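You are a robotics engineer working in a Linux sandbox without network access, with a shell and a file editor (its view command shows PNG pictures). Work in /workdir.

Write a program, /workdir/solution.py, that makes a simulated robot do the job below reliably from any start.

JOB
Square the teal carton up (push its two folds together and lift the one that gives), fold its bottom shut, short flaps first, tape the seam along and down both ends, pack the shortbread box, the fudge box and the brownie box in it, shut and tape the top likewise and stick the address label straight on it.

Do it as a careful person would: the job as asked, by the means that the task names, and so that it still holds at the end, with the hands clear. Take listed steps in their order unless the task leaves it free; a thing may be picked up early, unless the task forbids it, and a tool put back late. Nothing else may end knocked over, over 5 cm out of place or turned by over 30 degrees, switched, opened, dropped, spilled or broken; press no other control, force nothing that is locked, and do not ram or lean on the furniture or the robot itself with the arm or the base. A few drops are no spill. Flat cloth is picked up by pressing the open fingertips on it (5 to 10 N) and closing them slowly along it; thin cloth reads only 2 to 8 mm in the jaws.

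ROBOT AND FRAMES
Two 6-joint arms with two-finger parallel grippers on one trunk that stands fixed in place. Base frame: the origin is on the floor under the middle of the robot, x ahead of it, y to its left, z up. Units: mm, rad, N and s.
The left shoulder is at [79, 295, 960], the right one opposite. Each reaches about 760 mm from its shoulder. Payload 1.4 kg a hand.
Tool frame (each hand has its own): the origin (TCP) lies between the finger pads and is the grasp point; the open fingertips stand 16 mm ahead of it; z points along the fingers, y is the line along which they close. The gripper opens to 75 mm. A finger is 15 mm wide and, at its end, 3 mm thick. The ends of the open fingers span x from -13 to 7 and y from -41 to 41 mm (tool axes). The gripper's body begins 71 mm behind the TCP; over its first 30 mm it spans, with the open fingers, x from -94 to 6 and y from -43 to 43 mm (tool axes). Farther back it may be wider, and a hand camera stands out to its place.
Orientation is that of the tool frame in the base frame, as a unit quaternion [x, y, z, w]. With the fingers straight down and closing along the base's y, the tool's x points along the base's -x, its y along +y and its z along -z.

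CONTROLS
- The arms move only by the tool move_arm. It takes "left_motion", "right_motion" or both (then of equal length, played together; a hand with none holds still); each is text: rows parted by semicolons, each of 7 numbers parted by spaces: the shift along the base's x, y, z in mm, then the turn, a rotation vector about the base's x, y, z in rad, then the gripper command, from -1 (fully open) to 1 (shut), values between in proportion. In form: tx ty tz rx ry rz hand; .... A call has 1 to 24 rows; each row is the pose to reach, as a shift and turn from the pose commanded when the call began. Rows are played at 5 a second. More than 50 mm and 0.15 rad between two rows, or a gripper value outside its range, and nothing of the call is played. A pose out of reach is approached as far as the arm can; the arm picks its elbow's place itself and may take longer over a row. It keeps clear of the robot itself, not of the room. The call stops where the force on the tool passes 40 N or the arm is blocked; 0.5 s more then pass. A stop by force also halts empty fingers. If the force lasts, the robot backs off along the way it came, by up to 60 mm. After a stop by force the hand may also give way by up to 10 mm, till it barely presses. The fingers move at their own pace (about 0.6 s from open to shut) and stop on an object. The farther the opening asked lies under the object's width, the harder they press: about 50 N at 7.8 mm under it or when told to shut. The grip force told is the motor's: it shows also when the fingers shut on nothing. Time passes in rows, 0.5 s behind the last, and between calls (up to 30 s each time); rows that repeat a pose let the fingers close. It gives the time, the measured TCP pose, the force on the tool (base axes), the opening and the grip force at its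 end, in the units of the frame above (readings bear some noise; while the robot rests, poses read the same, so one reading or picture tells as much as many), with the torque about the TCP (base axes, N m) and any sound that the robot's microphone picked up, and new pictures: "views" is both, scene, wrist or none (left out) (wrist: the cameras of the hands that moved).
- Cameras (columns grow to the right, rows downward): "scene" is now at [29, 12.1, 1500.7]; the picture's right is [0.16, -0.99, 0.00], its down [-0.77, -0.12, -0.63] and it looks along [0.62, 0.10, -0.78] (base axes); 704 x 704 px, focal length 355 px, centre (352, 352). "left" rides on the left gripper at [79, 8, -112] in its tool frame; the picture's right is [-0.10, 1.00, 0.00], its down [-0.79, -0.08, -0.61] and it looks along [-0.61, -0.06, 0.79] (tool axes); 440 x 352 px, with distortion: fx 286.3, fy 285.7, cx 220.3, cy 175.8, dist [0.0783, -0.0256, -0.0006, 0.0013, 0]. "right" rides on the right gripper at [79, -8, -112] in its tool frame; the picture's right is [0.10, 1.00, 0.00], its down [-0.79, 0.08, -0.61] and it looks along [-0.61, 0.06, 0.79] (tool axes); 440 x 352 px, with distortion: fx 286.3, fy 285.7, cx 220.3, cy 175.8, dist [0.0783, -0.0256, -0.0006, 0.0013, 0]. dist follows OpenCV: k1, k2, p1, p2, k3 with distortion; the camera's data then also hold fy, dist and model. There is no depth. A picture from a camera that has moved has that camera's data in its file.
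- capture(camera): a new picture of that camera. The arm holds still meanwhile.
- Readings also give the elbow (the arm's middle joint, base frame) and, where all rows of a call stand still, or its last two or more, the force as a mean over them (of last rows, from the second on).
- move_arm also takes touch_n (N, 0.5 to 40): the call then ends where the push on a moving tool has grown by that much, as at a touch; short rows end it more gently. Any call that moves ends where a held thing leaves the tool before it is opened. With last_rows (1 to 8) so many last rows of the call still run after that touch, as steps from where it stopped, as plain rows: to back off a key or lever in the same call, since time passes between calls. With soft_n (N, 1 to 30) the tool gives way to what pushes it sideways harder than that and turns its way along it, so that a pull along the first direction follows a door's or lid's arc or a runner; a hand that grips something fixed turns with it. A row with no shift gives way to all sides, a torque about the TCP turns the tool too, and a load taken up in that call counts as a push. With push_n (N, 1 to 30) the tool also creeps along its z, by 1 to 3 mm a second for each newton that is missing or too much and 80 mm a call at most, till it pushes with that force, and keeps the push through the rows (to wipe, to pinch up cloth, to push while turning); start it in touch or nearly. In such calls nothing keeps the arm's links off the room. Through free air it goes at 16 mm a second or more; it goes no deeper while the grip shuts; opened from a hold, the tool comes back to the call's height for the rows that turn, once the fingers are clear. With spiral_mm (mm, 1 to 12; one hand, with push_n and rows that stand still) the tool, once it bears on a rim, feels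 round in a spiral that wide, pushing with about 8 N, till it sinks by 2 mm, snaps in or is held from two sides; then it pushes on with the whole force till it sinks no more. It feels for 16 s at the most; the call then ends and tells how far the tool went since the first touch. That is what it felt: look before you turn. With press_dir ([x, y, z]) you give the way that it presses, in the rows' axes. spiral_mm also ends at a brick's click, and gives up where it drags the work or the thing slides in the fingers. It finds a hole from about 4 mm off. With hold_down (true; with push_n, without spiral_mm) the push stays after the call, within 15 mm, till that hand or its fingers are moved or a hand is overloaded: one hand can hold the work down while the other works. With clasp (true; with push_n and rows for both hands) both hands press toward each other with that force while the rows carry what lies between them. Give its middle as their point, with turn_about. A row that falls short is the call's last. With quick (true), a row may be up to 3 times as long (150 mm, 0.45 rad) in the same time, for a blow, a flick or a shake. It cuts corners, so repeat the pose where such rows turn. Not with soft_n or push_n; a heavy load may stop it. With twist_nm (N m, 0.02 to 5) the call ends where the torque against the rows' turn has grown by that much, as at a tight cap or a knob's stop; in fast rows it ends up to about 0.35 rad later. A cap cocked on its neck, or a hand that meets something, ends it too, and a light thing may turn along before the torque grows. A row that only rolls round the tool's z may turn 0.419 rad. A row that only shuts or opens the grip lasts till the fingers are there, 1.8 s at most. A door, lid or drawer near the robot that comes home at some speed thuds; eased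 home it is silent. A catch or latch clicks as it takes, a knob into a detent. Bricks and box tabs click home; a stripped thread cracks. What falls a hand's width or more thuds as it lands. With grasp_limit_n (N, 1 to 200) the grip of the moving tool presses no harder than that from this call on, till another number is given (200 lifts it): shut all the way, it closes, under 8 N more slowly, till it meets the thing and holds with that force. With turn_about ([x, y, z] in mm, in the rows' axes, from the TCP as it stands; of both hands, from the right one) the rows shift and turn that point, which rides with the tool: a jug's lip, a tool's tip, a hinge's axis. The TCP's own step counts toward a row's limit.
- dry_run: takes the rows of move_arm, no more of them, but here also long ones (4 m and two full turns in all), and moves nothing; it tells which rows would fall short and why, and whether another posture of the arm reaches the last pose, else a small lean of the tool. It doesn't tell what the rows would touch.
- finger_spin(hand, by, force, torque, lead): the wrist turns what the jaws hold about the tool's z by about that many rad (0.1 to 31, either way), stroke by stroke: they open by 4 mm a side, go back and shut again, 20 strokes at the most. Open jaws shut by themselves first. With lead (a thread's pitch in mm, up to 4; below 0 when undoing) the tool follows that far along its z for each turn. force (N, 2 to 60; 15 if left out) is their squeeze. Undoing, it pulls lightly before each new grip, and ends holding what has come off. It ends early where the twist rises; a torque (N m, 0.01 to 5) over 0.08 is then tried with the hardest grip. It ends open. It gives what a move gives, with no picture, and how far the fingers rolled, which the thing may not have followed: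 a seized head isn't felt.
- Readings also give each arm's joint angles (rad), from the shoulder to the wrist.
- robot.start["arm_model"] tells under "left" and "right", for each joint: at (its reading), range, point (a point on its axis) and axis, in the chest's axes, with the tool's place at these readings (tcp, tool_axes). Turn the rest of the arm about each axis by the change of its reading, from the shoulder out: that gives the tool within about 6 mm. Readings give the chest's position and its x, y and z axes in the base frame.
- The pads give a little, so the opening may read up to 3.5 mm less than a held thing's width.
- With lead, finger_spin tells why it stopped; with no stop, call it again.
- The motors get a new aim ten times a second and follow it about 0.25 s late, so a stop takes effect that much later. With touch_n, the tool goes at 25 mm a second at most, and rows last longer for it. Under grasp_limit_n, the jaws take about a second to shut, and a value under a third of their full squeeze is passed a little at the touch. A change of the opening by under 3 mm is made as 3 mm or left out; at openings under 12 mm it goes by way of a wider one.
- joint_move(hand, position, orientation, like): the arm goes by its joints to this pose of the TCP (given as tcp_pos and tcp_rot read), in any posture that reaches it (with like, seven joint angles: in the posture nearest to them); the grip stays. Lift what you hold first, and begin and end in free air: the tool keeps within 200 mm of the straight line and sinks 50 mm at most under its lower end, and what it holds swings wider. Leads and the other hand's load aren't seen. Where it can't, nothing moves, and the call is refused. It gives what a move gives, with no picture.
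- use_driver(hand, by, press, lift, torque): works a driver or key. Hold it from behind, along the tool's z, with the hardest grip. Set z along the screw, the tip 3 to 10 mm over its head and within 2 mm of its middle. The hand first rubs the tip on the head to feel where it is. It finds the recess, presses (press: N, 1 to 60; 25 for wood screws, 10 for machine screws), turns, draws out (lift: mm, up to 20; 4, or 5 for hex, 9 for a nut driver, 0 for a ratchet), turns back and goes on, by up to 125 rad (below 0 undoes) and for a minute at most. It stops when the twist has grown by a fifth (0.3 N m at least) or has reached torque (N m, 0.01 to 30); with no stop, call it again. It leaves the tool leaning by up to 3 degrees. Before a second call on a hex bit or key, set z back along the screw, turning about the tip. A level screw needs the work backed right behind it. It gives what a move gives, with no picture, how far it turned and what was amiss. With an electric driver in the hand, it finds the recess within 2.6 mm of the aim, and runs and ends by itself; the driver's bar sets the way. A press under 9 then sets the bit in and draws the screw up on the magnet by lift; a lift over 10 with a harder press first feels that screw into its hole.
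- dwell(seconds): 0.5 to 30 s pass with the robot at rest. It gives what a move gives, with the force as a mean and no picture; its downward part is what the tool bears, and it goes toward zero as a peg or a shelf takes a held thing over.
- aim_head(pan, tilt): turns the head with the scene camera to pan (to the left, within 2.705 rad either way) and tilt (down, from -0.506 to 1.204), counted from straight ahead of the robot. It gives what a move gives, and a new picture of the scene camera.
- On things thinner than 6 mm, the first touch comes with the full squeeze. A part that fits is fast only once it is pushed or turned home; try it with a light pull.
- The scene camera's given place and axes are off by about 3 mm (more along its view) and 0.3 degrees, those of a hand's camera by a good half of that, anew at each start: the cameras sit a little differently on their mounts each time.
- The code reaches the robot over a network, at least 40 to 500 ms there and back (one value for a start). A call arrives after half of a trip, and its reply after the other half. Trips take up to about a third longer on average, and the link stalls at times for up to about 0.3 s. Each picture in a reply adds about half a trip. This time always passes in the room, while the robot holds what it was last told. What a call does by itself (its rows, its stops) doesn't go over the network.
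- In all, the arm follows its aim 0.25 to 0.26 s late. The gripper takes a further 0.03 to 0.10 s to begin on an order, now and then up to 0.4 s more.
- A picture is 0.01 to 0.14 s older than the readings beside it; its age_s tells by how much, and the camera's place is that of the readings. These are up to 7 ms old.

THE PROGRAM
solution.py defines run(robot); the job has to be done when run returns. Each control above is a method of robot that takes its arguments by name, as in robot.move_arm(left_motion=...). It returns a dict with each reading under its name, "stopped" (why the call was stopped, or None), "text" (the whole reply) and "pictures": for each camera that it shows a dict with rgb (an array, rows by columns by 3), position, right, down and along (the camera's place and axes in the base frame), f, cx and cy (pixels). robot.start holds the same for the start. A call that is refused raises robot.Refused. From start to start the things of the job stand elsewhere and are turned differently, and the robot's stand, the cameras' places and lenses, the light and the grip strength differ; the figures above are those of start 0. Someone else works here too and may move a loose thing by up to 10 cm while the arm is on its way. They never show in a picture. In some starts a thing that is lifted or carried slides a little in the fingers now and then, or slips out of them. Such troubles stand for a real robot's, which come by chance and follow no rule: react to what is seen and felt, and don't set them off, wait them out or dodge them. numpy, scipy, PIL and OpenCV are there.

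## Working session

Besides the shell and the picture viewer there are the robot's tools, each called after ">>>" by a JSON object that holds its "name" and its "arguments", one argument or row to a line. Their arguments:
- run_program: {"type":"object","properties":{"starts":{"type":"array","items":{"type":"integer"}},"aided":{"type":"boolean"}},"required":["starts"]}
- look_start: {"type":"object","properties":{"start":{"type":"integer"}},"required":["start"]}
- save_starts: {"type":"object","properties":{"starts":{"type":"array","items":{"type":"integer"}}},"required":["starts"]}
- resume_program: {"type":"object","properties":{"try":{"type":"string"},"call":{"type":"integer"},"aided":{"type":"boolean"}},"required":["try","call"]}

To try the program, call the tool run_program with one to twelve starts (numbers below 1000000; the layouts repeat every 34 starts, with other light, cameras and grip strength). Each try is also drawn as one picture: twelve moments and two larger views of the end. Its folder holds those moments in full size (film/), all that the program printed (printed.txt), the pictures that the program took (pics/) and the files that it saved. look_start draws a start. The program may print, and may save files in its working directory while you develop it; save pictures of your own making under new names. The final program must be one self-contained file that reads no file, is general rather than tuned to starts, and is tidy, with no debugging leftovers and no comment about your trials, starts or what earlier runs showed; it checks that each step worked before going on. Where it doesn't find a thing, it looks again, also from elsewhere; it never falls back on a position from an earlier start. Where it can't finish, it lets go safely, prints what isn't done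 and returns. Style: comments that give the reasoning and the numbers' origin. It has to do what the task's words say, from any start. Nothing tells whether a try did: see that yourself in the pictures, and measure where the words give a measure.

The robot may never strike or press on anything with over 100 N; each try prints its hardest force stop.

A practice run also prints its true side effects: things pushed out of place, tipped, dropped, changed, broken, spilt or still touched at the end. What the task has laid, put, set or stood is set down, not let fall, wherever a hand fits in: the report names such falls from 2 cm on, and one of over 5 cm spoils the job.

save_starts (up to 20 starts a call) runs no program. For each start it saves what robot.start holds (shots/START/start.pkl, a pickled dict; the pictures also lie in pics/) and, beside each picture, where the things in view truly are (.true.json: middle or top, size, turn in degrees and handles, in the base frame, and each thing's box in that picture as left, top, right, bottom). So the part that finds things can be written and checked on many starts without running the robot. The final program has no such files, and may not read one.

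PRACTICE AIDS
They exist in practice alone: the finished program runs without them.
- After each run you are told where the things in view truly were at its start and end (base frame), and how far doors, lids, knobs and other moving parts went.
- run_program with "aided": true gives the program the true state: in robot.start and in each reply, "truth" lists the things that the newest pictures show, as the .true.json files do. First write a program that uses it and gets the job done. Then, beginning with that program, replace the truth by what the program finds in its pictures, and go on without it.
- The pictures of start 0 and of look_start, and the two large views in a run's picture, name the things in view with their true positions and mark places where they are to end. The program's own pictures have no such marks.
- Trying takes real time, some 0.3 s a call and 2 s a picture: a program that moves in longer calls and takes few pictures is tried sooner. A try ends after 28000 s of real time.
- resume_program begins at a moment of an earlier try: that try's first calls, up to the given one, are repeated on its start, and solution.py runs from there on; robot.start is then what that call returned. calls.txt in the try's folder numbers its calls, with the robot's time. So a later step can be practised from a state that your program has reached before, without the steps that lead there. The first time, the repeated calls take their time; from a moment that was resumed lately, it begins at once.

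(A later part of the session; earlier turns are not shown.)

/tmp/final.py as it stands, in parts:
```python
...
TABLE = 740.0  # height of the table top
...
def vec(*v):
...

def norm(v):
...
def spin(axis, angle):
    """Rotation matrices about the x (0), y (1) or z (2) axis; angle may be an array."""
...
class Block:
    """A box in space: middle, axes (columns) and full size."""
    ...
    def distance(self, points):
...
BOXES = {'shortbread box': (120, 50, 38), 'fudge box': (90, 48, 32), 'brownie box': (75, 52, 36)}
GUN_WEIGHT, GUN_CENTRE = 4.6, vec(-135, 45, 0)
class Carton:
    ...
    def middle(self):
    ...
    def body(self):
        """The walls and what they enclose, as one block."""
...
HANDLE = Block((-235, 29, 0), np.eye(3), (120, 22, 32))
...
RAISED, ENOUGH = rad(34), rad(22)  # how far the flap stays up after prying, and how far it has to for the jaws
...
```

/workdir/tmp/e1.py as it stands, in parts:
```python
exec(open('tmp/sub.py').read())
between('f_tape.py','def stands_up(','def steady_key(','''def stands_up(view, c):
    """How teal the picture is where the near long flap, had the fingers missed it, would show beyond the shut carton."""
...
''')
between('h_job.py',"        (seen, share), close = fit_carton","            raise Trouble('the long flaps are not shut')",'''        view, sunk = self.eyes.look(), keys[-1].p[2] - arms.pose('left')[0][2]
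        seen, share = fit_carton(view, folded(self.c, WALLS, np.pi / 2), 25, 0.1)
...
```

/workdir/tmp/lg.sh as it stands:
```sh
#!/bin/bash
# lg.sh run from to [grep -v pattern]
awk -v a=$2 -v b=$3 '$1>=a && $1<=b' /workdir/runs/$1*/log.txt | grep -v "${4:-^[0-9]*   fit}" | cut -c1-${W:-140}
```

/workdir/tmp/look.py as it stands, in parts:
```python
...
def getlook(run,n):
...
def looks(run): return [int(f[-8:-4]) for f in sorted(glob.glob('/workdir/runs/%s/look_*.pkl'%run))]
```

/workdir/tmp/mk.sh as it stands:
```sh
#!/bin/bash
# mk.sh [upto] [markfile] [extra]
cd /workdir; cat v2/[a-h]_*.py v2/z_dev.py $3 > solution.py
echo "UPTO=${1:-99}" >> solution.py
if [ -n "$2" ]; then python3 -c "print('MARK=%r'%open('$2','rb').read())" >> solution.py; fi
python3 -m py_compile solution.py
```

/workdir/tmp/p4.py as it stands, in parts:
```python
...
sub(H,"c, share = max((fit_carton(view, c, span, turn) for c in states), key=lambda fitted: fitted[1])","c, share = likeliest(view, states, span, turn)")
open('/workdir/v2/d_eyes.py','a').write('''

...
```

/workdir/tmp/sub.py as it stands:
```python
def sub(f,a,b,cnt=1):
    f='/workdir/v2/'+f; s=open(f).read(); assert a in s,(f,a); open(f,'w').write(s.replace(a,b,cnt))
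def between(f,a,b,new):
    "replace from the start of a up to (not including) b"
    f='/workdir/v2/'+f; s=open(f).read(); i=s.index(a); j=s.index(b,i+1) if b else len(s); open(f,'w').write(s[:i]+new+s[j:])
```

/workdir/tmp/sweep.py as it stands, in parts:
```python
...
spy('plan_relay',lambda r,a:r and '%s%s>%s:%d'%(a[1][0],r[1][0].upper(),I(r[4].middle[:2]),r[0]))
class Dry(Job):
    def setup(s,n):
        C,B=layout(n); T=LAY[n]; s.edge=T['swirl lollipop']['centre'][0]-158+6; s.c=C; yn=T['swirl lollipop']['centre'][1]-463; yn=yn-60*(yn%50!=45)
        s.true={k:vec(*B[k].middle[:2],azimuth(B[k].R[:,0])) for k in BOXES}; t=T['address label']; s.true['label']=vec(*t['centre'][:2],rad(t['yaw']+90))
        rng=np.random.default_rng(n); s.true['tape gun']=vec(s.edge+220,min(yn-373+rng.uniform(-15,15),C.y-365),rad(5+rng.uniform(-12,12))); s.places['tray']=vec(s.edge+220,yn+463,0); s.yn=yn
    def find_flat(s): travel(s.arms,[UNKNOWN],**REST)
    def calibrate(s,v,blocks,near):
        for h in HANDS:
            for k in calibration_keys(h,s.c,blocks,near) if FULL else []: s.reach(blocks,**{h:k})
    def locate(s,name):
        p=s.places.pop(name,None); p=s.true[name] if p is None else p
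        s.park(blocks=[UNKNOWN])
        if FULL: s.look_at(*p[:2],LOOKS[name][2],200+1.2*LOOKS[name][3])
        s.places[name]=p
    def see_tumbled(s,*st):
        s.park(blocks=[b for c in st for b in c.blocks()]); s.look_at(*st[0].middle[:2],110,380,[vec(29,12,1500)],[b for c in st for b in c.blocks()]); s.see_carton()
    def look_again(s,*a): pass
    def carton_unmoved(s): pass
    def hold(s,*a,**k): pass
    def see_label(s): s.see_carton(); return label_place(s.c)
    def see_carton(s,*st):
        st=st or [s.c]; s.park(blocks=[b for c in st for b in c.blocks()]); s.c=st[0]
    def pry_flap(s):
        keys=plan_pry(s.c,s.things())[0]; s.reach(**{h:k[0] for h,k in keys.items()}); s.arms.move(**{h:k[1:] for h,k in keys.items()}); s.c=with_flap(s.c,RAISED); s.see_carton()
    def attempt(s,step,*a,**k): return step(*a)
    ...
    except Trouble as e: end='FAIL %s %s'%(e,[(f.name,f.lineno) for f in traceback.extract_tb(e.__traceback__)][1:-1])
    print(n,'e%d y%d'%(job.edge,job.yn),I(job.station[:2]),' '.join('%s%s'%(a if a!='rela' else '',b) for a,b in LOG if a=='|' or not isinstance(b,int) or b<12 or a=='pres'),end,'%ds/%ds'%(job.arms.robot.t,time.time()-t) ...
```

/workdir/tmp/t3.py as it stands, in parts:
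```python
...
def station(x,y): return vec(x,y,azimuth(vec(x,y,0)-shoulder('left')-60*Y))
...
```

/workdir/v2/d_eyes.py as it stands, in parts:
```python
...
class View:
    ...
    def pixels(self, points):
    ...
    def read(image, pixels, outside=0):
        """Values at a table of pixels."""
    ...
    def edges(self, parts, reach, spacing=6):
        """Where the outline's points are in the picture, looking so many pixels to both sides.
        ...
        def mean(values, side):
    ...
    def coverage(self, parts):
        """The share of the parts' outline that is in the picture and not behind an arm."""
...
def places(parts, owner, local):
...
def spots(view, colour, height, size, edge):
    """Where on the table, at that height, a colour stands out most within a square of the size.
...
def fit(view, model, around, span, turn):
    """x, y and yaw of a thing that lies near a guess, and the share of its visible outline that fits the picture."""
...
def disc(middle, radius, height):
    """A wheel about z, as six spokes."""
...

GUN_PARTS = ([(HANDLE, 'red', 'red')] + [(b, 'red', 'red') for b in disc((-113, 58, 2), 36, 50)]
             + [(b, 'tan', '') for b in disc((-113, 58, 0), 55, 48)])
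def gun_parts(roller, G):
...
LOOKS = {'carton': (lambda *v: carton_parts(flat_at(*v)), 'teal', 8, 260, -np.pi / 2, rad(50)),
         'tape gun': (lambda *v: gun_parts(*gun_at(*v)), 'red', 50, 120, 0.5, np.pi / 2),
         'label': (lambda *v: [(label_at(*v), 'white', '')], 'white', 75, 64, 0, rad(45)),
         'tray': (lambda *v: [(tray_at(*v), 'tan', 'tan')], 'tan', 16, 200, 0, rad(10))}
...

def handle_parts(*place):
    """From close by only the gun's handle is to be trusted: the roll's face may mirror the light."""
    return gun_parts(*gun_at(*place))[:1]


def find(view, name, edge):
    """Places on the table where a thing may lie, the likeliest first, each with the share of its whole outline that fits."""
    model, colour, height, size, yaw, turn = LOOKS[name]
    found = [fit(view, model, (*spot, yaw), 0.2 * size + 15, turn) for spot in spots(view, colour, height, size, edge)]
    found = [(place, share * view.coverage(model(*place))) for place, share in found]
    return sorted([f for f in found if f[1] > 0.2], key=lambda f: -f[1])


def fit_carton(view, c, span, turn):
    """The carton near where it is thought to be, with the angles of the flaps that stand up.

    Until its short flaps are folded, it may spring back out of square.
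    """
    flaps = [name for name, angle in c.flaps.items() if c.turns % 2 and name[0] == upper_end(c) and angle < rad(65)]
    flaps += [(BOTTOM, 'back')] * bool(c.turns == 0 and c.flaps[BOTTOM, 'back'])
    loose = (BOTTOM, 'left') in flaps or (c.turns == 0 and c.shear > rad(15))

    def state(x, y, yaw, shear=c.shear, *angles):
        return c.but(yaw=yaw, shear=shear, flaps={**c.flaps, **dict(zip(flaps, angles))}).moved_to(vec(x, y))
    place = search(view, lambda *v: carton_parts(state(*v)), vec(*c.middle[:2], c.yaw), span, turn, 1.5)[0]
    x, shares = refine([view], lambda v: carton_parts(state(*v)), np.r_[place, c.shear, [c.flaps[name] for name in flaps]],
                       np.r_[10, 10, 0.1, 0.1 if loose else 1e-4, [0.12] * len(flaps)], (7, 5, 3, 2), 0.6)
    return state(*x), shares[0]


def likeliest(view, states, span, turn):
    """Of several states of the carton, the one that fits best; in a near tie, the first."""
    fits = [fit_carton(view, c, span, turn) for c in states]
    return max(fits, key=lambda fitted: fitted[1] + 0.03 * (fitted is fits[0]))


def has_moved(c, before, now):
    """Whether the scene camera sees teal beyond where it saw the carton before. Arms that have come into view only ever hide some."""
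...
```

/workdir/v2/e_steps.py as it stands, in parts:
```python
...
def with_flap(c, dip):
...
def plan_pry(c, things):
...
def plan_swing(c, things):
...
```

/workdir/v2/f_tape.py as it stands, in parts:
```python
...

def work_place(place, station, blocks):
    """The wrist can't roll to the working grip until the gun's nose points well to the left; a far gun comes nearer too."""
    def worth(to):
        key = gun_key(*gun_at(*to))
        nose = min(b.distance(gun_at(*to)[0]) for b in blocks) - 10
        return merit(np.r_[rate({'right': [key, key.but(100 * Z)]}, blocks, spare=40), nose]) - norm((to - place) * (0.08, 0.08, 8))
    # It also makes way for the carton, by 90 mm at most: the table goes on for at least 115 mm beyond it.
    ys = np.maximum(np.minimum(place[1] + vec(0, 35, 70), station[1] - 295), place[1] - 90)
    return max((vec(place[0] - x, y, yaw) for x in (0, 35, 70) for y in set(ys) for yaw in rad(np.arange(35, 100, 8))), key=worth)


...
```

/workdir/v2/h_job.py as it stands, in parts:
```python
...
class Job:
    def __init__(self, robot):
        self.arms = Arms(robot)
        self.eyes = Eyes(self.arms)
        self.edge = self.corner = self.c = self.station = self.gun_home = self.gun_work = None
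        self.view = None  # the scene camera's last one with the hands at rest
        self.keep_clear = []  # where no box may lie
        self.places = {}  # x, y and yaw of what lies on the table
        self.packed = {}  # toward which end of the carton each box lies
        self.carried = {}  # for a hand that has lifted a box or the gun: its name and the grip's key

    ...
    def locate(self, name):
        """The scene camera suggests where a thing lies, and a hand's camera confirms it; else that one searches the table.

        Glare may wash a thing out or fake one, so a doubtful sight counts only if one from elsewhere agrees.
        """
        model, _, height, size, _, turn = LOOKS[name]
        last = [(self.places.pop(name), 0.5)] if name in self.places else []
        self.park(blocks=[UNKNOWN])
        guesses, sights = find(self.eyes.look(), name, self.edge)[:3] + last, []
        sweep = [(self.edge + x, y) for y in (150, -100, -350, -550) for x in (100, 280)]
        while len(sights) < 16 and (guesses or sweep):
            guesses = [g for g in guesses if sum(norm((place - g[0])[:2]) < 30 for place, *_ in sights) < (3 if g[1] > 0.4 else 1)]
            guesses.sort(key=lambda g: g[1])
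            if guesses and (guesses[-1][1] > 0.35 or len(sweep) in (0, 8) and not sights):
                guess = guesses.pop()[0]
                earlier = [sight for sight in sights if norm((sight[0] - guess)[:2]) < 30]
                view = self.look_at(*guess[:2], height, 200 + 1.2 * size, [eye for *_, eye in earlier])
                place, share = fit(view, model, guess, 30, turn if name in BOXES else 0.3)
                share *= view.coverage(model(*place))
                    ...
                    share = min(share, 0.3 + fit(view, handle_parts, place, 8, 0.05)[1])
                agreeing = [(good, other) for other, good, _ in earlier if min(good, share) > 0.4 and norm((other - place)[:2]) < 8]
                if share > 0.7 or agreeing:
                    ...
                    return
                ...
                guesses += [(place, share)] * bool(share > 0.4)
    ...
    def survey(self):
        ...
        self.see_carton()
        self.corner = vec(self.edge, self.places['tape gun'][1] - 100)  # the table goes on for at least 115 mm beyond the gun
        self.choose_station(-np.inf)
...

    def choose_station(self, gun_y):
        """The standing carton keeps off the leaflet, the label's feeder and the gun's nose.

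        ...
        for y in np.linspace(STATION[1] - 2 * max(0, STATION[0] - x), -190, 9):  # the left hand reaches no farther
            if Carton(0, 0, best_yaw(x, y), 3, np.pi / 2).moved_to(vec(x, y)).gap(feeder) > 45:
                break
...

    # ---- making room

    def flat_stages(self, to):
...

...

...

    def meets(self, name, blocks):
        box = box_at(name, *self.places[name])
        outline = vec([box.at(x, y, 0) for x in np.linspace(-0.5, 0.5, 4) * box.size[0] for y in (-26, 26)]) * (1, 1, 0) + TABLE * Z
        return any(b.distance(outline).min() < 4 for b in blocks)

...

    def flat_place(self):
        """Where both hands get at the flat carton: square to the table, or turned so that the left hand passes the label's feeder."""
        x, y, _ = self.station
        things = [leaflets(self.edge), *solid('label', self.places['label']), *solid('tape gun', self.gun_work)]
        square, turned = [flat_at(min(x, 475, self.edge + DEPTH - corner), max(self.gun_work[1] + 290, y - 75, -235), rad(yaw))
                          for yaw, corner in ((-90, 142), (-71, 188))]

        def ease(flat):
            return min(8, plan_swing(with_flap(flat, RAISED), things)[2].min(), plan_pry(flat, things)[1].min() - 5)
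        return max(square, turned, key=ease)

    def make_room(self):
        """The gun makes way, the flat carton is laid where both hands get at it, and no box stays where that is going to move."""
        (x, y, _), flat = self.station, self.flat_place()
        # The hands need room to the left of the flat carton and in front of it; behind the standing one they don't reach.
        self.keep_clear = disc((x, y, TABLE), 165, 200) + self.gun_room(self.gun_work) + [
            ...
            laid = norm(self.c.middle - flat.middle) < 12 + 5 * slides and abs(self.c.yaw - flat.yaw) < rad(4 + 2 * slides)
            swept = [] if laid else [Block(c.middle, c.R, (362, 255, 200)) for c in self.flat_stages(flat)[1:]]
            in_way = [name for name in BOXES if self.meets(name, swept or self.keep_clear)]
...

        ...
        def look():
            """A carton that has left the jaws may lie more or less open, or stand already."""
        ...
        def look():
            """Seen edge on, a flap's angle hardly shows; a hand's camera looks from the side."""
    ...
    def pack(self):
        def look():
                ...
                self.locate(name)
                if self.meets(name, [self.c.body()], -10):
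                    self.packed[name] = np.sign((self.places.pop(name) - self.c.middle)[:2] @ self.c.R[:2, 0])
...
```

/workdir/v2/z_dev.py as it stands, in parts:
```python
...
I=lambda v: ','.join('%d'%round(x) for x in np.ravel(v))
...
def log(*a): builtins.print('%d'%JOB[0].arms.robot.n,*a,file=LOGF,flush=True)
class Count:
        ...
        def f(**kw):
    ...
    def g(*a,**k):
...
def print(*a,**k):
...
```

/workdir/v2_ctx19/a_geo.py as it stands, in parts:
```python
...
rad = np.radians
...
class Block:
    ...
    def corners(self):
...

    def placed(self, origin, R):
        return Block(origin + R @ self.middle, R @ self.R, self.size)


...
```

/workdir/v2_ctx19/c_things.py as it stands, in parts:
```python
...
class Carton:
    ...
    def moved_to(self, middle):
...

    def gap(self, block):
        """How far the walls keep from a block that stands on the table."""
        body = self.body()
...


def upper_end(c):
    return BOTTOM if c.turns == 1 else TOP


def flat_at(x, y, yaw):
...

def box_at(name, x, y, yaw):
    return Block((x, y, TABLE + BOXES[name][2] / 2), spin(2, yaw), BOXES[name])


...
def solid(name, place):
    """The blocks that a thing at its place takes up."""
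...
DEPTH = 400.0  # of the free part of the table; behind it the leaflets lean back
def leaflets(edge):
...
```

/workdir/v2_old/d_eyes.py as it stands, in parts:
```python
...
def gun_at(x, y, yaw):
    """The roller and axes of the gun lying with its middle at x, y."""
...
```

```bash
cd /workdir; export OMP_NUM_THREADS=1; cat > tmp/f8.py <<'E'
exec(open('/workdir/tmp/look.py').read())
run='119_start64'
print([n for n in looks(run) if 53<n<78 or n>218])
for n in [n for n in looks(run) if 53<n<78 or n>218][:26]:
    v,job,T=getlook(run,n); g=T.get('red tape gun')
    print(n,v.camera,g and (I(g['centre']),g['yaw']),[(I(p*(1,1,57)),round(s,2)) for p,s in find(v,'tape gun',job.edge)])
E
python3 tmp/f8.py; python3 tmp/lk.py 119_start64 1 3 0 0 440 352 57 222 224
```

```text
[55, 57, 61, 63, 67, 69, 71, 73, 75, 77, 220, 222, 224, 228, 230, 233, 235, 237, 239, 241, 243]
55 scene None [('532,-390,16', np.float64(0.22)), ('610,448,5', np.float64(0.22))]
57 right ('601,-402,769', 2.0) [('606,-394,6', np.float64(0.27))]
61 left None []
63 left None []
67 right None []
69 right ('601,-402,769', 2.0) []
71 right ('601,-402,769', 2.0) []
73 right ('601,-402,769', 2.0) [('624,-389,6', np.float64(0.26))]
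75 right ('601,-402,769', 2.0) []
77 right ('601,-402,769', 2.0) []
220 scene None [('579,-395,7', np.float64(0.31)), ('532,-392,14', np.float64(0.25))]
222 right ('601,-402,769', 2.0) [('629,-398,3', np.float64(0.36))]
224 right ('601,-402,769', 2.0) [('625,-392,7', np.float64(0.28))]
228 left None []
230 left None []
233 right None []
235 right ('601,-402,769', 2.0) []
237 right ('601,-402,769', 2.0) [('592,-393,11', np.float64(0.22))]
239 right ('601,-402,769', 2.0) [('625,-391,6', np.float64(0.31))]
241 right ('601,-402,769', 2.0) []
243 right ('601,-402,769', 2.0) []
```

View /workdir/tmp/s.png

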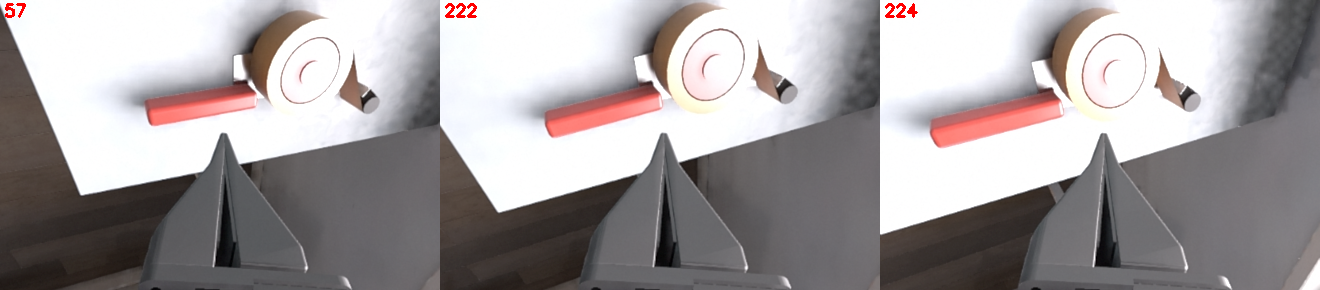

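```bash
cd /workdir; export OMP_NUM_THREADS=1; python3 - <<'E'
exec(open('tmp/sub.py').read())
between('d_eyes.py',"def handle_parts(","def fit_carton(","""def handle_parts(*place):
    \"\"\"From close by only the gun's handle is to be trusted: the roll's face may mirror the light.\"\"\"
    return gun_parts(*gun_at(*place))[:1]


def by_handle(x, y, yaw):
    \"\"\"The place of the gun whose handle lies at x, y.\"\"\"
    return vec(x, y, yaw) + spin(2, yaw) @ (GUN_CENTRE - HANDLE.middle)


def fit_whole(view, model, *where):
    \"\"\"As fit, but what is out of sight counts as missing.\"\"\"
    place, share = fit(view, model, *where)
    return place, share * view.coverage(model(*place))


def find(view, name, edge):
    \"\"\"Places on the table where a thing may lie, the likeliest first, each with the share of its outline that fits.\"\"\"
    model, colour, height, size, yaw, turn = LOOKS[name]
    found = [fit_whole(view, model, (*spot, yaw), 0.2 * size + 15, turn) for spot in spots(view, colour, height, size, edge)]
    if name == 'tape gun' and max([share for _, share in found], default=0) < 0.5:
        found += [(by_handle(*place), 0.8 * share) for place, share in find(view, 'handle', edge)]
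    return sorted([f for f in found if f[1] > 0.2], key=lambda f: -f[1])


def confirm(view, name, guess):
    \"\"\"The same from a hand's camera, near a guess. The gun's round roll fits at any yaw and may be washed out, so its handle decides.\"\"\"
    place, share = fit_whole(view, LOOKS[name][0], guess, 30, np.pi / 2 if name in BOXES else 0.3)
    if name != 'tape gun':
        return place, share
    if view.coverage(handle_parts(*place)) > 0.5:
        share = min(share, 0.3 + fit(view, handle_parts, place, 8, 0.05)[1])
    alone, good = fit_whole(view, handle_parts, guess, 30, 0.3)
    return (place, share) if share > 0.7 * good else (alone, 0.7 * good)


""")
sub('d_eyes.py',"""         'label': (lambda""","""         'handle': (lambda *v: handle_parts(*by_handle(*v)), 'red', 45, 64, 0.5, np.pi / 2),
         'label': (lambda""")
between('h_job.py',"                place, share = fit(view, model, guess, 30","                agreeing =","                place, share = confirm(view, name, guess)\n")
sub('h_job.py',"        model, _, height, size, _, turn = LOOKS[name]\n","        height, size = LOOKS[name][2:4]\n")
sub('h_job.py',"""    def meets(self, name, blocks):""","""    def meets(self, name, blocks, gap=4):""")
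sub('h_job.py',"b.distance(outline).min() < 4 for b","b.distance(outline).min() < gap for b")
sub('h_job.py',"self.meets(name, [self.c.body()], -10)","self.c.body().distance(vec(*self.places[name][:2], self.c.middle[2])) < 0")
sub('h_job.py',"""    def meets(self, name, blocks, gap=4):""","""    def meets(self, name, blocks):""")
sub('h_job.py',"b.distance(outline).min() < gap for b","b.distance(outline).min() < 4 for b")
E
cat >> tmp/f8.py <<'E'
for n in (57,222,224):
    v,job,T=getlook(run,n); print(confirm(v,'tape gun',vec(600,-392,0.1)))
E
python3 tmp/f8.py
```

```text
[55, 57, 61, 63, 67, 69, 71, 73, 75, 77, 220, 222, 224, 228, 230, 233, 235, 237, 239, 241, 243]
55 scene None [('616,-404,0', np.float64(0.71)), ('617,-401,2', np.float64(0.71)), ('532,-390,16', np.float64(0.22)), ('610,448,5', np.float64(0.22))]
57 right ('601,-402,769', 2.0) [('631,-401,2', np.float64(0.68)), ('631,-401,2', np.float64(0.66)), ('678,-393,4', np.float64(0.33)), ('606,-394,6', np.float64(0.27)), ('818,-442,-21', np.float64(0.24))]
61 left None []
63 left None []
67 right None []
69 right ('601,-402,769', 2.0) []
71 right ('601,-402,769', 2.0) [('626,-397,5', np.float64(0.43)), ('626,-397,5', np.float64(0.41)), ('666,-393,5', np.float64(0.3)), ('828,-461,-27', np.float64(0.24))]
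73 right ('601,-402,769', 2.0) [('624,-392,5', np.float64(0.45)), ('625,-392,5', np.float64(0.43)), ('679,-384,7', np.float64(0.28)), ('624,-389,6', np.float64(0.26))]
75 right ('601,-402,769', 2.0) []
77 right ('601,-402,769', 2.0) []
220 scene None [('616,-401,1', np.float64(0.71)), ('616,-397,4', np.float64(0.71)), ('656,-415,-4', np.float64(0.44)), ('579,-395,7', np.float64(0.31)), ('532,-392,14', np.float64(0.25))]
222 right ('601,-402,769', 2.0) [('627,-403,1', np.float64(0.52)), ('630,-398,3', np.float64(0.43)), ('629,-398,3', np.float64(0.36))]
224 right ('601,-402,769', 2.0) [('631,-401,1', np.float64(0.45)), ('633,-399,2', np.float64(0.43)), ('625,-392,7', np.float64(0.28)), ('689,-388,7', np.float64(0.26))]
228 left None [('666,184,-18', np.float64(0.26))]
230 left None []
233 right None []
235 right ('601,-402,769', 2.0) []
237 right ('601,-402,769', 2.0) [('631,-398,4', np.float64(0.56)), ('631,-398,5', np.float64(0.52)), ('830,-454,-24', np.float64(0.31)), ('676,-391,6', np.float64(0.29)), ('592,-393,11', np.float64(0.22))]
239 right ('601,-402,769', 2.0) [('629,-395,3', np.float64(0.48)), ('627,-402,0', np.float64(0.43)), ('625,-391,6', np.float64(0.31)), ('689,-380,9', np.float64(0.28))]
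241 right ('601,-402,769', 2.0) []
243 right ('601,-402,769', 2.0) []
(array([ 629.15, -397.62,    0.06]), np.float64(0.5025641025641026))
(array([ 628.18, -396.94,    0.06]), np.float64(0.4083333333333333))
(array([ 631.67, -398.72,    0.04]), np.float64(0.378))
```

```bash
cd /workdir; export OMP_NUM_THREADS=1; grep -n "^def draw" -A14 tmp/vlib.py; grep -n "^def sheet" -A8 tmp/vlib.py; cat > tmp/f9.py <<'E'
exec(open('/workdir/tmp/look.py').read())
ims=[]
for run,n in (('119_start64',57),('119_start64',222),('119_start64',224)):
    v,job,T=getlook(run,n); p,s=fit(v,handle_parts,vec(610,-398,0.05),30,0.3)
    parts=handle_parts(*p); o,l,nn,px,ok=v.edges(parts,3,3); here=v.pixels(places(parts,o,l))
    im=cv2.resize(np.uint8(np.clip(v.rgb/1.2,0,255))[60:200,30:300],None,fx=5,fy=5,interpolation=cv2.INTER_CUBIC)
    for a,b,k in zip(here,px,ok):
        cv2.circle(im,tuple(np.int32((a+0.5-(30,60))*5).tolist()),2,(0,0,255),-1)
        if k: cv2.circle(im,tuple(np.int32((b+0.5-(30,60))*5).tolist()),2,(0,160,0),-1)
    ims.append(im[:520]); print(p,s)
cv2.imwrite('tmp/s.png',np.vstack(ims[:2])[...,::-1])
E
python3 tmp/f9.py
```

```text
7:def draw(v,parts,reach=3,sc=2,box=None):
8-    im=cv2.resize(np.uint8(np.clip(v.rgb*np.where(v.hidden[...,None],0.5,1),0,255))[...,::-1].copy(),None,fx=sc,fy=sc,interpolation=cv2.INTER_CUBIC)
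9-    o,l,n,px,f=v.edges(parts,reach); h=v.pixels(places(parts,o,l)); P=lambda p: tuple(np.int32((p+0.5)*sc*16-8).tolist())
10-    for a,b,g in zip(h,px,f):
11-        if g: cv2.line(im,P(a),P(b),(0,255,255),1,16,4)
12-        cv2.circle(im,P(a),16,(255,0,255) if g else (0,0,255),-1,16,4)
13-    return im if box is None else im[int(box[1]*sc):int(box[3]*sc),int(box[0]*sc):int(box[2]*sc)]
14-def sheet(ims,cols,out='/workdir/tmp/s.png'):
15-    H=max(i.shape[0] for i in ims);W=max(i.shape[1] for i in ims); ims=[cv2.copyMakeBorder(i,0,H-i.shape[0],0,W-i.shape[1],0) for i in ims]
16-    while len(ims)%cols: ims.append(ims[0]*0)
17-    cv2.imwrite(out,np.vstack([np.hstack(ims[i:i+cols]) for i in range(0,len(ims),cols)]))
18-class Replay:
19-    "arms stand-in for a saved picture"
20-    def __init__(s): s.zero={h:np.zeros(6) for h in HANDS}; s.robot=s
21-    def capture(s,camera): return {'pictures':{camera:s.e['pic']}}
--
46:def drawres(v,parts,reach=3,sc=1.2,mag=6):
47-    im=cv2.resize(np.uint8(np.clip(v.rgb,0,255))[:280,:,::-1].copy(),None,fx=sc,fy=sc,interpolation=cv2.INTER_CUBIC)
48-    o,l,n,px,f=v.edges(parts,reach); h=v.pixels(places(parts,o,l)); P=lambda p: tuple(np.int32((p+0.5)*sc*16-8).tolist())
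49-    for a,b,g in zip(h,px,f):
50-        if g: cv2.line(im,P(a),P(a+(b-a)*mag),(0,0,255),1,16,4)
51-        else: cv2.circle(im,P(a),16,(255,0,0),-1,16,4)
52-    return im
53-def find_flat(view): return [flat_at(*find(view,'carton',table_edge(view))[0][0])]
54-def shot(n):
55-    s=pickle.load(open('/workdir/shots/%d/start.pkl'%n,'rb')); a=Arms.__new__(Arms); a.reading=s
56-    e=dict(tag='start',cam='scene',pic=s['pictures']['scene'],q={h:a.read_joints(h) for h in HANDS},w={h:75 for h in HANDS},T=LAY[n%34]); return e
57-def true_xy(T,name):
58-    if name in BOXES and name in T: return vec(*T[name]['centre'][:2],rad(T[name]['yaw'])),np.pi
59-    if name=='label' and 'address label' in T: t=T['address label']; return vec(*t['centre'][:2],rad(t['yaw']+90)),2*np.pi
60-    if name=='tape gun' and 'red tape gun' in T: t=T['red tape gun']; G=spin(2,rad(t['yaw'])); return vec(*(vec(t['centre'])+G@(GUN_CENTRE-vec(-141,46,0)))[:2],rad(t['yaw'])),2*np.pi
14:def sheet(ims,cols,out='/workdir/tmp/s.png'):
15-    H=max(i.shape[0] for i in ims);W=max(i.shape[1] for i in ims); ims=[cv2.copyMakeBorder(i,0,H-i.shape[0],0,W-i.shape[1],0) for i in ims]
16-    while len(ims)%cols: ims.append(ims[0]*0)
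17-    cv2.imwrite(out,np.vstack([np.hstack(ims[i:i+cols]) for i in range(0,len(ims),cols)]))
18-class Replay:
19-    "arms stand-in for a saved picture"
20-    def __init__(s): s.zero={h:np.zeros(6) for h in HANDS}; s.robot=s
21-    def capture(s,camera): return {'pictures':{camera:s.e['pic']}}
22-    def note(s,r): return r
[ 629.51 -397.81    0.06] 0.717948717948718
[ 629.3  -397.28    0.05] 0.5416666666666666
[ 631.83 -399.14    0.04] 0.52
```

View /workdir/tmp/s.png

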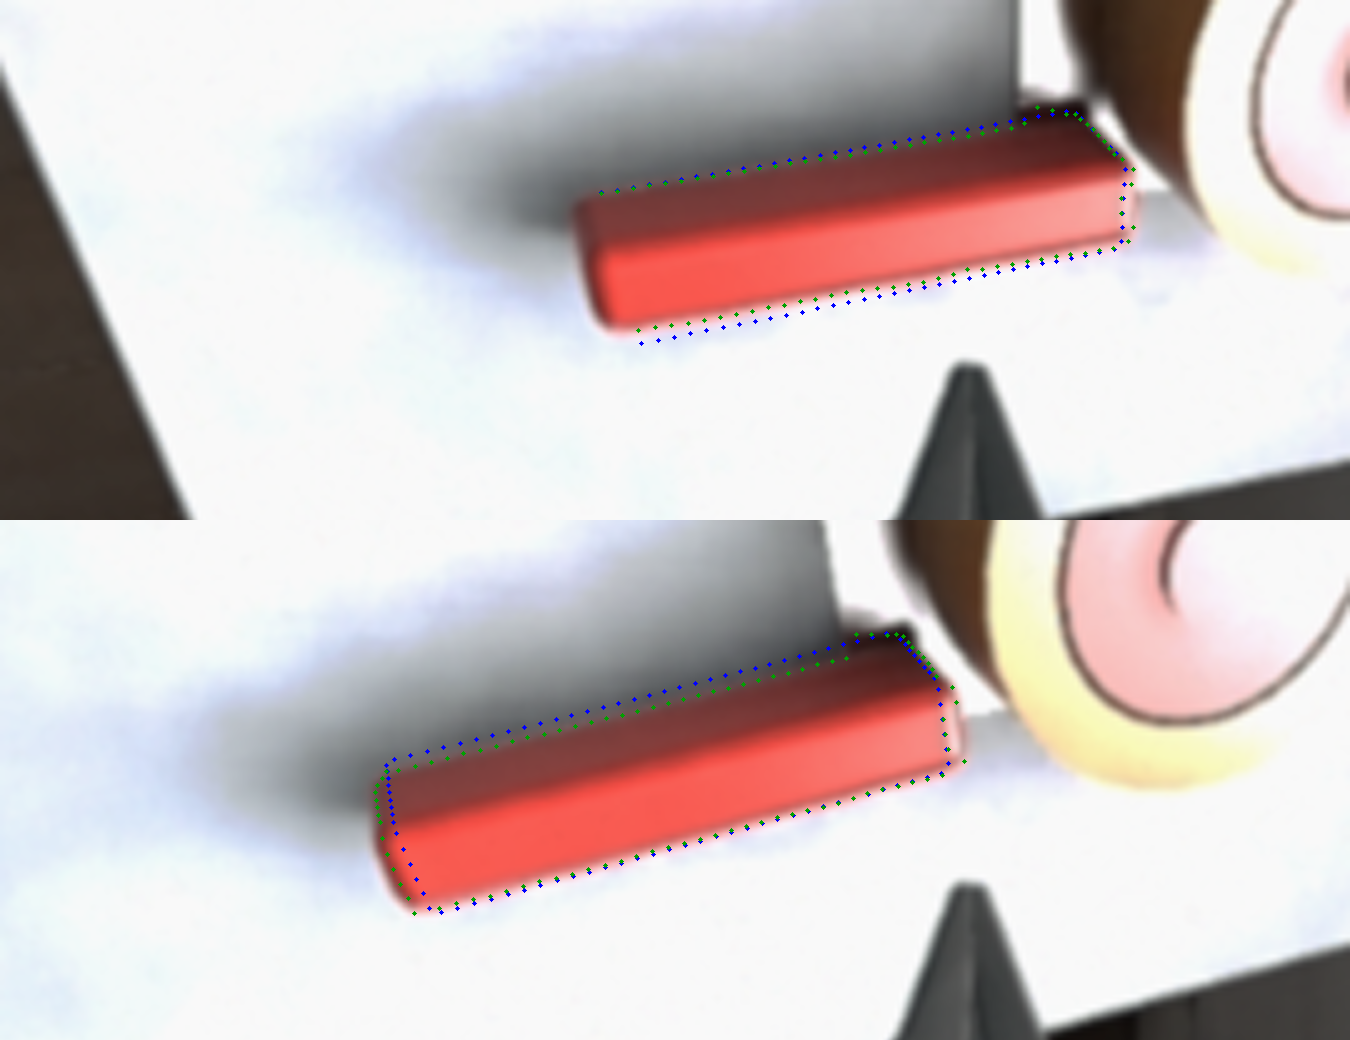

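```bash
cd /workdir; export OMP_NUM_THREADS=1; cat > tmp/f9.py <<'E'
exec(open('/workdir/tmp/look.py').read())
import re
L=[('119_start64',n,vec(625,-398,0.05)) for n in (57,222,224)]
for run in ('119_start101','119_start111','119_start44','106_start69','106_start80'):
    t=open('/workdir/runs/%s/log.txt'%run).read()
    for m in list(re.finditer(r'^(\d+) (?:again right|locate) tape gun (\S+)',t,re.M))[:4]: L.append((run,int(m[1]),vec([float(x) for x in m[2].split(',')])/(1,1,57.3)))
V=[(getlook(r,n)[0],g) for r,n,g in L]
for size in ((120,22,32),(122,20,29),(122,19,27),(122,18,26)):
    GUN_PARTS[0]=(Block(HANDLE.middle,np.eye(3),size),'red','red')
    F=[fit(v,handle_parts,g,20,0.15) for v,g in V]
    print(size,I([100*s for p,s in F]),'%.2f'%np.mean([s for p,s in F]),I([norm((p-g)[:2]) for (p,s),(v,g) in zip(F,V)]))
E
python3 tmp/f9.py
```

```text
(120, 22, 32) 72,54,52,52,98,100,99,50,98,100,67,95,61,96,59,93,86,91,59,95,95,100 0.81 5,5,7,5,0,1,0,4,0,0,8,0,7,0,9,0,7,5,5,0,0,0
(122, 20, 29) 97,90,88,81,100,100,100,93,100,99,97,98,97,96,100,100,92,88,100,100,100,100 0.96 6,4,5,5,1,1,1,5,1,1,6,1,5,1,5,1,9,5,5,1,1,0
(122, 19, 27) 97,90,88,77,100,96,92,93,100,93,100,59,97,96,98,100,92,82,100,58,100,100 0.91 8,3,4,5,1,1,0,5,1,1,7,0,6,2,6,2,9,4,5,21,2,0
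(122, 18, 26) 68,50,52,46,57,87,90,97,37,92,97,42,97,96,85,100,76,85,100,44,100,82 0.76 7,3,4,5,0,0,1,6,1,1,8,2,6,3,7,3,10,5,6,22,2,1
```

```bash
cd /workdir; python3 - <<'E'
exec(open('tmp/sub.py').read())
sub('d_eyes.py',"GUN_PARTS = ([(HANDLE, 'red', 'red')] +","# The handle's edges are rounded, so it looks thinner than it is.\nGUN_PARTS = ([(Block(HANDLE.middle, HANDLE.R, (122, 20, 29)), 'red', 'red')] +")
E
tmp/mk.sh 3 runs/119_start114/mark_1.pkl
```

```text
(no output)
```

>>> {"name": "resume_program", "arguments": {
  "try": "119_start114",
  "call": 101,
  "aided": true
}}

```text
start 114: the program ran to its end; ended at 650 s after 149 calls; force stops 0; side effects: none; picture: runs/121_start114/film.png
truly, at the start (base frame, mm): shortbread box middle [413.0, -24.0, 759.0], turned -91.0 degrees; teal carton inside top [450.0, -227.0, 818.0], turned -87.0 degrees; fudge box middle [439.0, 113.0, 756.0], turned -4.0 degrees; brownie box middle [703.0, -229.0, 758.0], turned -94.0 degrees; address label middle [539.0, 20.0, 815.0], turned -102.0 degrees; teal carton left bottom flap middle [408.0, -199.0, 748.0], turned to 0.0 degrees (shut 90.0, open 0.0); teal carton front bottom flap middle [405.0, -229.0, 742.0], turned to 0.0 degrees (shut 90.0, open 0.0); swirl lollipop middle [498.0, 318.0, 779.0], turned -90.0 degrees; peppermint stick middle [451.0, 258.0, 772.0], turned 0.0 degrees; swirl lollipop middle [498.0, 258.0, 779.0], turned -90.0 degrees; teal carton left wall middle [492.0, -194.0, 748.0], turned to 2.0 degrees (shut 90.0, open 0.0); teal carton back bottom flap middle [414.0, -379.0, 751.0], turned to 0.0 degrees (shut 90.0, open 0.0); teal carton back wall middle [503.0, -374.0, 751.0], turned to 178.0 degrees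 (shut 90.0, open 0.0); teal carton left top flap middle [577.0, -189.0, 748.0], turned to 0.0 degrees (shut 90.0, open 0.0); gingerbread roof middle [605.0, 324.0, 792.0], turned 0.0 degrees; teal carton front top flap middle [583.0, -219.0, 742.0], turned to 0.0 degrees (shut 90.0, open 0.0)
truly, at the end (base frame, mm): teal carton middle [589.0, -179.0, 866.0], turned 121.0 degrees; shortbread box middle [426.0, 48.0, 759.0], turned 1.0 degrees; fudge box middle [439.0, 115.0, 756.0], turned -4.0 degrees; brownie box middle [369.0, 202.0, 758.0], turned -177.0 degrees; address label middle [540.0, 20.0, 815.0], turned -102.0 degrees; red tape gun middle [474.0, -531.0, 769.0], turned 42.0 degrees
truly, parts that move: teal carton left bottom flap turns from 90 (shut) to 0 (open) degrees: 0 at the start, 0 to 0.4 on the way, 0.3 at the end; teal carton front bottom flap turns from 90 (shut) to 0 (open) degrees: 0 at the start, 0 to 0 on the way, 0 at the end; teal carton left wall turns from 90 (shut) to 0 (open) degrees: 2 at the start, 2 to 135 on the way, 75.7 at the end; teal carton back bottom flap turns from 90 (shut) to 0 (open) degrees: 0 at the start, -60.2 to 0.6 on the way, -33.5 at the end; teal carton back wall turns from 90 (shut) to 0 (open) degrees: 178 at the start, 45 to 178 on the way, 104.3 at the end; teal carton left top flap turns from 90 (shut) to 0 (open) degrees: 0 at the start, -0.9 to 0.6 on the way, 0.6 at the end; teal carton front top flap turns from 90 (shut) to 0 (open) degrees: 0 at the start, 0 to 2.2 on the way, 1.5 at the end; teal carton back top flap turns from 90 (shut) to 0 (open) degrees: 0 at the start, -0.7 to 0 on the way, -0.7 at the end
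2:191 3:249
```

```bash
cd /workdir; R=$(ls -t runs | head -1); W=150 tmp/lg.sh $R 0 999 '  fit\|hold' | head -70
```

```text
102 ===== 1 make room 247.3
102    plan_swing ('-40,38,28,45,28', -1, '45,7,32,-14,76,48,48,33,78,89,72,32,55,51,85,30,57,49')
102    plan_pry 33,26,22,22,29,80,21,16,24,19
102    plan_swing ('-48,74,28,50,1', -1, '50,21,38,26,94,60,51,64,70,91,80,43,57,66,84,30,75,50')
102    plan_pry 49,32,25,19,38,78,39,24,37,19
102 PIVOT_GUN
102    plan_pivot 47,59,77,125,29
104 again right tape gun 534,-584,11 true 541,-580,769,11
104    plan_pivot 49,59,77,125,29
109 RELAY shortbread box
109    plan_relay (28, 'left', 1, [-6.52, -0.5, 0.0, 0.0], '416,43,759')
113 again left shortbread box 398,-29,88 true 413,-24,759,-91,0
120 again left shortbread box 412,45,180 true 426,48,759,1,0
122   carton 30 0.99 476,-271 y-91 t0 s2 f0,0,0,0 true 493,-265 y-91 t0 s2 f0,0,0,0
122 SLIDE_FLAT
122    plan_slide 49,59,66,53,36,103,49,27,45
133   carton 30 1.00 474,-253 y-80 t0 s2 f0,0,0,0 true 491,-248 y-80 t0 s2 f0,0,0,0
133 SLIDE_FLAT
133    plan_slide 55,59,73,80,41,102,66,29,41
144   carton 30 1.00 474,-253 y-80 t0 s2 f0,0,0,0 true 490,-248 y-80 t0 s2 f0,0,0,0
144 SLIDE_FLAT
144    plan_slide 55,59,73,80,41,102,66,29,41
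154   carton 30 1.00 473,-253 y-80 t0 s2 f0,0,0,0 true 490,-248 y-80 t0 s2 f0,0,0,0
154 RELAY brownie box
154    plan_relay None
154 DRAW_NEARER brownie box
154    plan_rake ('right', array([0.03, 0.68]), '37,33,41,104,20,29')
156 again right brownie box 695,-235,-95 true 703,-229,758,-94,0
167 locate brownie box 649,-235,86 true 660,-228,758,-93,0
167 RELAY brownie box
167    plan_relay (-29, 'right', -1, [-11.28, -0.74, -0.38, -0.07], '376,203,758')
169 again right brownie box 654,-227,85 true 660,-228,758,-93,0
177 again right brownie box 371,205,2 true 369,202,758,-177,0
180   carton 30 1.00 462,-253 y-81 t0 s2 f0,0,0,0 true 478,-248 y-81 t0 s2 f0,0,0,0
180 SLIDE_FLAT
180    plan_slide 56,62,74,78,39,102,89,30,41
191   carton 30 1.00 463,-250 y-80 t0 s2 f0,0,0,0 true 480,-246 y-80 t0 s2 f0,0,0,0
191 ===== 2 square the carton up 488.1
191 SWING
191 PRY_FLAP
191    plan_pry 43,31,23,13,27,74,41,23,37,11
194   carton 15 0.96 467,-250 y-81 t0 s2 f0,0,0,0 true 480,-245 y-80 t0 s2 f0,0,0,0
194    plan_pry 45,26,23,14,28,73,41,22,37,11
226   carton 30 0.99 463,-252 y-80 t0 s2 f0,0,-33,0 true 480,-248 y-80 t0 s2 f0,0,-33,0
226   carton 30 0.97 464,-252 y-80 t0 s2 f0,0,-30,0 true 480,-248 y-80 t0 s2 f0,0,-33,0
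226    plan_swing ('-60,67,29,50,14', -1, '63,15,40,26,95,59,41,57,76,90,87,41,59,61,88,30,75,50')
241   carton 40 0.96 472,-289 y-79 t0 s101 f0,0,-50,0 true 487,-282 y-79 t0 s101 f0,0,-47,0
241 STAND
249   carton 30 0.92 502,-208 y-60 t1 s75 f-33,-3,-1,1 true 515,-202 y-59 t1 s75 f-34,-3,-1,1
249   carton 30 0.92 501,-208 y-60 t1 s75 f-32,-2,-1,1 true 515,-202 y-58 t1 s75 f-34,-2,-1,1
249 PRINT 2:191 3:249
```

```bash
cd /workdir; export OMP_NUM_THREADS=1; python3 - <<'E'
exec(open('tmp/sub.py').read())
between('h_job.py',"    def flat_place(self):","    def make_room(self):","""    def flat_place(self):
        \"\"\"Where both hands get at the flat carton: square to the table, or turned so that the left hand passes the label's feeder.\"\"\"
        (x, y, _), feeder = self.station, solid('label', self.places['label'])
        things, found = [leaflets(self.edge), *feeder, *solid('tape gun', self.gun_work)], []
        for yaw, far_corner in ((-90, 142), (-80, 168), (-71, 188)):
            for aside in np.arange(max(self.gun_work[1] + 290, y - 75, -235), -280, -5):
                flat = flat_at(min(x, 475, self.edge + DEPTH - far_corner), aside, rad(yaw))
                if footprint(flat).gap(feeder[0]) > 12:
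                    break
            found.append((min(plan_swing(with_flap(flat, RAISED), things)[2].min(), plan_pry(flat, things)[1].min() - 3), flat))
            if found[-1][0] > 10:
                break
        return max(found, key=lambda rated: rated[0])[1]

""")
sub('h_job.py',"[Block(c.middle, c.R, (362, 255, 200)) for c in self.flat_stages(flat)[1:]]","[footprint(c) for c in self.flat_stages(flat)[1:]]")
sub('c_things.py',"def box_at(name","""def footprint(flat):
    return Block(flat.middle, flat.R, (362, 255, 200))


def box_at(name""")
sub('a_geo.py',"    def placed(self, origin, R):","""    def gap(self, other):
        \"\"\"How far two upright blocks keep apart, seen from above.\"\"\"
        return min(a.distance(b.corners() * (1, 1, 0) + a.middle[2] * Z).min() for a, b in ((self, other), (other, self)))

    def placed(self, origin, R):""")
s=open('v2/c_things.py').read(); i=s.index("\n    def gap(self, block):"); j=s.index("\n\ndef upper_end")
open('v2/c_things.py','w').write(s[:i]+s[j:])
sub('h_job.py',".moved_to(vec(x, y)).gap(feeder) > 45",".moved_to(vec(x, y)).body().gap(feeder) > 45")
E
grep -n "\.gap(" v2/[a-i]*.py; sed -n 68,80p v2/c_things.py
sed -i "s/print(n,'e%d y%d'%(job.edge,job.yn),I(job.station\[:2\]),/print(n,'e%d y%d'%(job.edge,job.yn),I(job.station[:2]),FL,/; s/^class Dry(Job):/FL=['']\nclass Dry(Job):\n    def flat_place(s): f=Job.flat_place(s); FL[0]=I([*f.middle[:2],57.3*f.yaw]); return f/" tmp/sweep.py
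timeout 570 python3 tmp/sweep.py to3 3 10 12 > tmp/a.txt & timeout 570 python3 tmp/sweep.py to3 16 28 9 > tmp/b.txt; wait; cat tmp/a.txt tmp/b.txt
```

```text
v2/h_job.py:229:            if Carton(0, 0, best_yaw(x, y), 3, np.pi / 2).moved_to(vec(x, y)).body().gap(feeder) > 45:
v2/h_job.py:324:                if footprint(flat).gap(feeder[0]) > 12:
                panels[end, wall] = Block(middle + end * rim * Y + along * FLAP / 2, R, (width - 6, FLAP, CARD))
        return panels

    def panels(self):
        origin, R = self.origin, self.R
        return {name: b.placed(origin, R) for name, b in self.own_panels().items()}

    def blocks(self):
        return list(self.panels().values())

    def body(self):
        """The walls and what they enclose, as one block."""
        return Block(self.middle, self.R, (LONG + 2 * CARD, 2 * RIM['long'] + CARD, SHORT + 2 * CARD))
3 e196 y-205 452,-187 ['452,-235,-90'] | swin11 fR>246,-550:67 bR>386,50:48 slid28 sR>266,-10:90 | swin11 | ok 215s/41s
10 e296 y-155 475,-135 ['475,-207,-71'] | swin1 bR>346,-497:63 slid25 | | ok 153s/58s
12 e346 y-205 491,-190 ['475,-264,-80'] | swin-12 pry9 sL>416,31:61 slid12 rake20,1 bR>376,-549:28 | | ok 199s/46s
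16 e246 y-155 475,-156 ['458,-231,-71'] | swin-12 swin10 bR>296,154:43 slid32 fL>396,114:63 | | ok 179s/62s
28 e246 y-105 475,-135 ['458,-203,-71'] | swin-14 swin5 slid32 bR>296,-463:63 | | ok 154s/57s
9 e196 y-105 452,-176 ['452,-186,-90'] | bR>266,190:47 slid35 sR>266,30:87 | | ok 165s/36s
```

```bash
cd /workdir; export OMP_NUM_THREADS=1; python3 - <<'E'
exec(open('tmp/sub.py').read())
sub('f_tape.py',"def work_place(place, station, blocks):","def work_place(place, leftmost, blocks):")
sub('f_tape.py',"station[1] - 295)","leftmost)")
between('h_job.py',"        self.corner = vec(self.edge","    def choose_station(","""        self.choose_places()

    def choose_places(self):
        \"\"\"The carton's places, standing and flat, and the gun's; each of them keeps 290 mm from the gun's.\"\"\"
        def gun_place(carton_y):
            return work_place(gun, carton_y - 290, [leaflets(self.edge)] + disc((*self.station[:2], TABLE), 150, 400))
        gun = self.places['tape gun']
        self.corner = vec(self.edge, gun[1] - 100)  # the table goes on for at least 115 mm beyond the gun
        self.choose_station(-np.inf)
        gun_y = gun_place(self.station[1] - 5)[1]
        self.choose_station(gun_y)
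        self.flat = self.flat_place(gun_y)
        self.gun_work = gun_place(min(gun_y + 290, self.flat.middle[1]))

""")
s=open('v2/h_job.py').read(); i=s.index("    def flat_place(self):"); j=s.index("    def make_room(self):"); body=s[i:j]; s=s[:i]+s[j:]
body=body.replace("def flat_place(self):","def flat_place(self, gun_y):").replace("[leaflets(self.edge), *feeder, *solid('tape gun', self.gun_work)]","[leaflets(self.edge), *feeder]").replace("self.gun_work[1] + 290","gun_y + 290")
s=s.replace("    # ---- making room\n",body+"    # ---- making room\n").replace("(x, y, _), flat = self.station, self.flat_place()","(x, y, _), flat = self.station, self.flat").replace("self.c = self.station =","self.c = self.flat = self.station =")
open('v2/h_job.py','w').write(s)
E
sed -i "s/def flat_place(s): f=Job.flat_place(s); FL\[0\]=I(\[\*f.middle\[:2\],57.3\*f.yaw\]); return f/def make_room(s): f=s.flat; FL[0]=I([*f.middle[:2],57.3*f.yaw])+' gun '+I(s.gun_work*(1,1,57))+' gap %d'%min(footprint(f).gap(b) for b in solid('tape gun',s.gun_work)); Job.make_room(s)/" tmp/sweep.py
sed -i "s/if job.corner is None: job.corner=.*/if job.flat is None and first<3: job.choose_places()\n        if job.corner is None: job.corner=vec(job.edge,job.places['tape gun'][1]-70)/" v2/z_dev.py
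timeout 570 python3 tmp/sweep.py to5 3 10 12 0 5 > tmp/a.txt & timeout 570 python3 tmp/sweep.py to5 16 28 9 33 4 > tmp/b.txt; wait; cat tmp/a.txt tmp/b.txt
```

```text
3 e196 y-205 452,-187 ['452,-235,-90 gun 381,-555,35 gap 43'] swin11 | fR>246,-550:67 bR>386,50:48 slid28 sR>266,-10:90 | swin11 | | | ok 474s/51s
10 e296 y-155 475,-135 ['475,-207,-71 gun 446,-502,43 gap 0'] swin1 | bR>346,-497:61 slid25 | | | | ok 425s/66s
12 e346 y-205 491,-190 ['475,-264,-80 gun 496,-554,35 gap 18'] swin-12 pry9 | sL>416,31:61 slid22 rake20,1 bR>396,-549:52 | | | | ok 471s/57s
0 e346 y-55 491,-130 ['475,-140,-90 gun 496,-430,51 gap -4'] | slid35 | | shor11 | | ok 360s/36s
5 e346 y-205 491,-135 ['475,-210,-90 gun 496,-519,43 gap 28'] | fR>376,-529:53 slid25 rake18,2 bR>376,171:11 | | shor11 | | ok 460s/45s
16 e246 y-155 475,-156 ['458,-231,-71 gun 431,-521,43 gap -5'] swin-12 swin11 | bR>296,-486:50 slid32 fR>336,134:74 | | | | ok 450s/72s
28 e246 y-105 475,-135 ['458,-203,-71 gun 396,-493,43 gap -15'] swin-14 swin5 | slid35 bR>276,-423:56 | | | | ok 425s/66s
9 e196 y-105 452,-176 ['452,-186,-90 gun 346,-476,43 gap 9'] | bR>266,190:47 slid35 sR>266,30:87 | | | | ok 437s/45s
33 e196 y-5 452,-170 ['452,-180,-90 gun 346,-470,43 gap 9'] | bR>246,100:38 slid35 | | | stea11 | ok 410s/41s
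4 e246 y-55 475,-130 ['475,-140,-90 gun 396,-430,51 gap -4'] | bR>276,-375:65 slid36 | | | | ok 394s/39s
```

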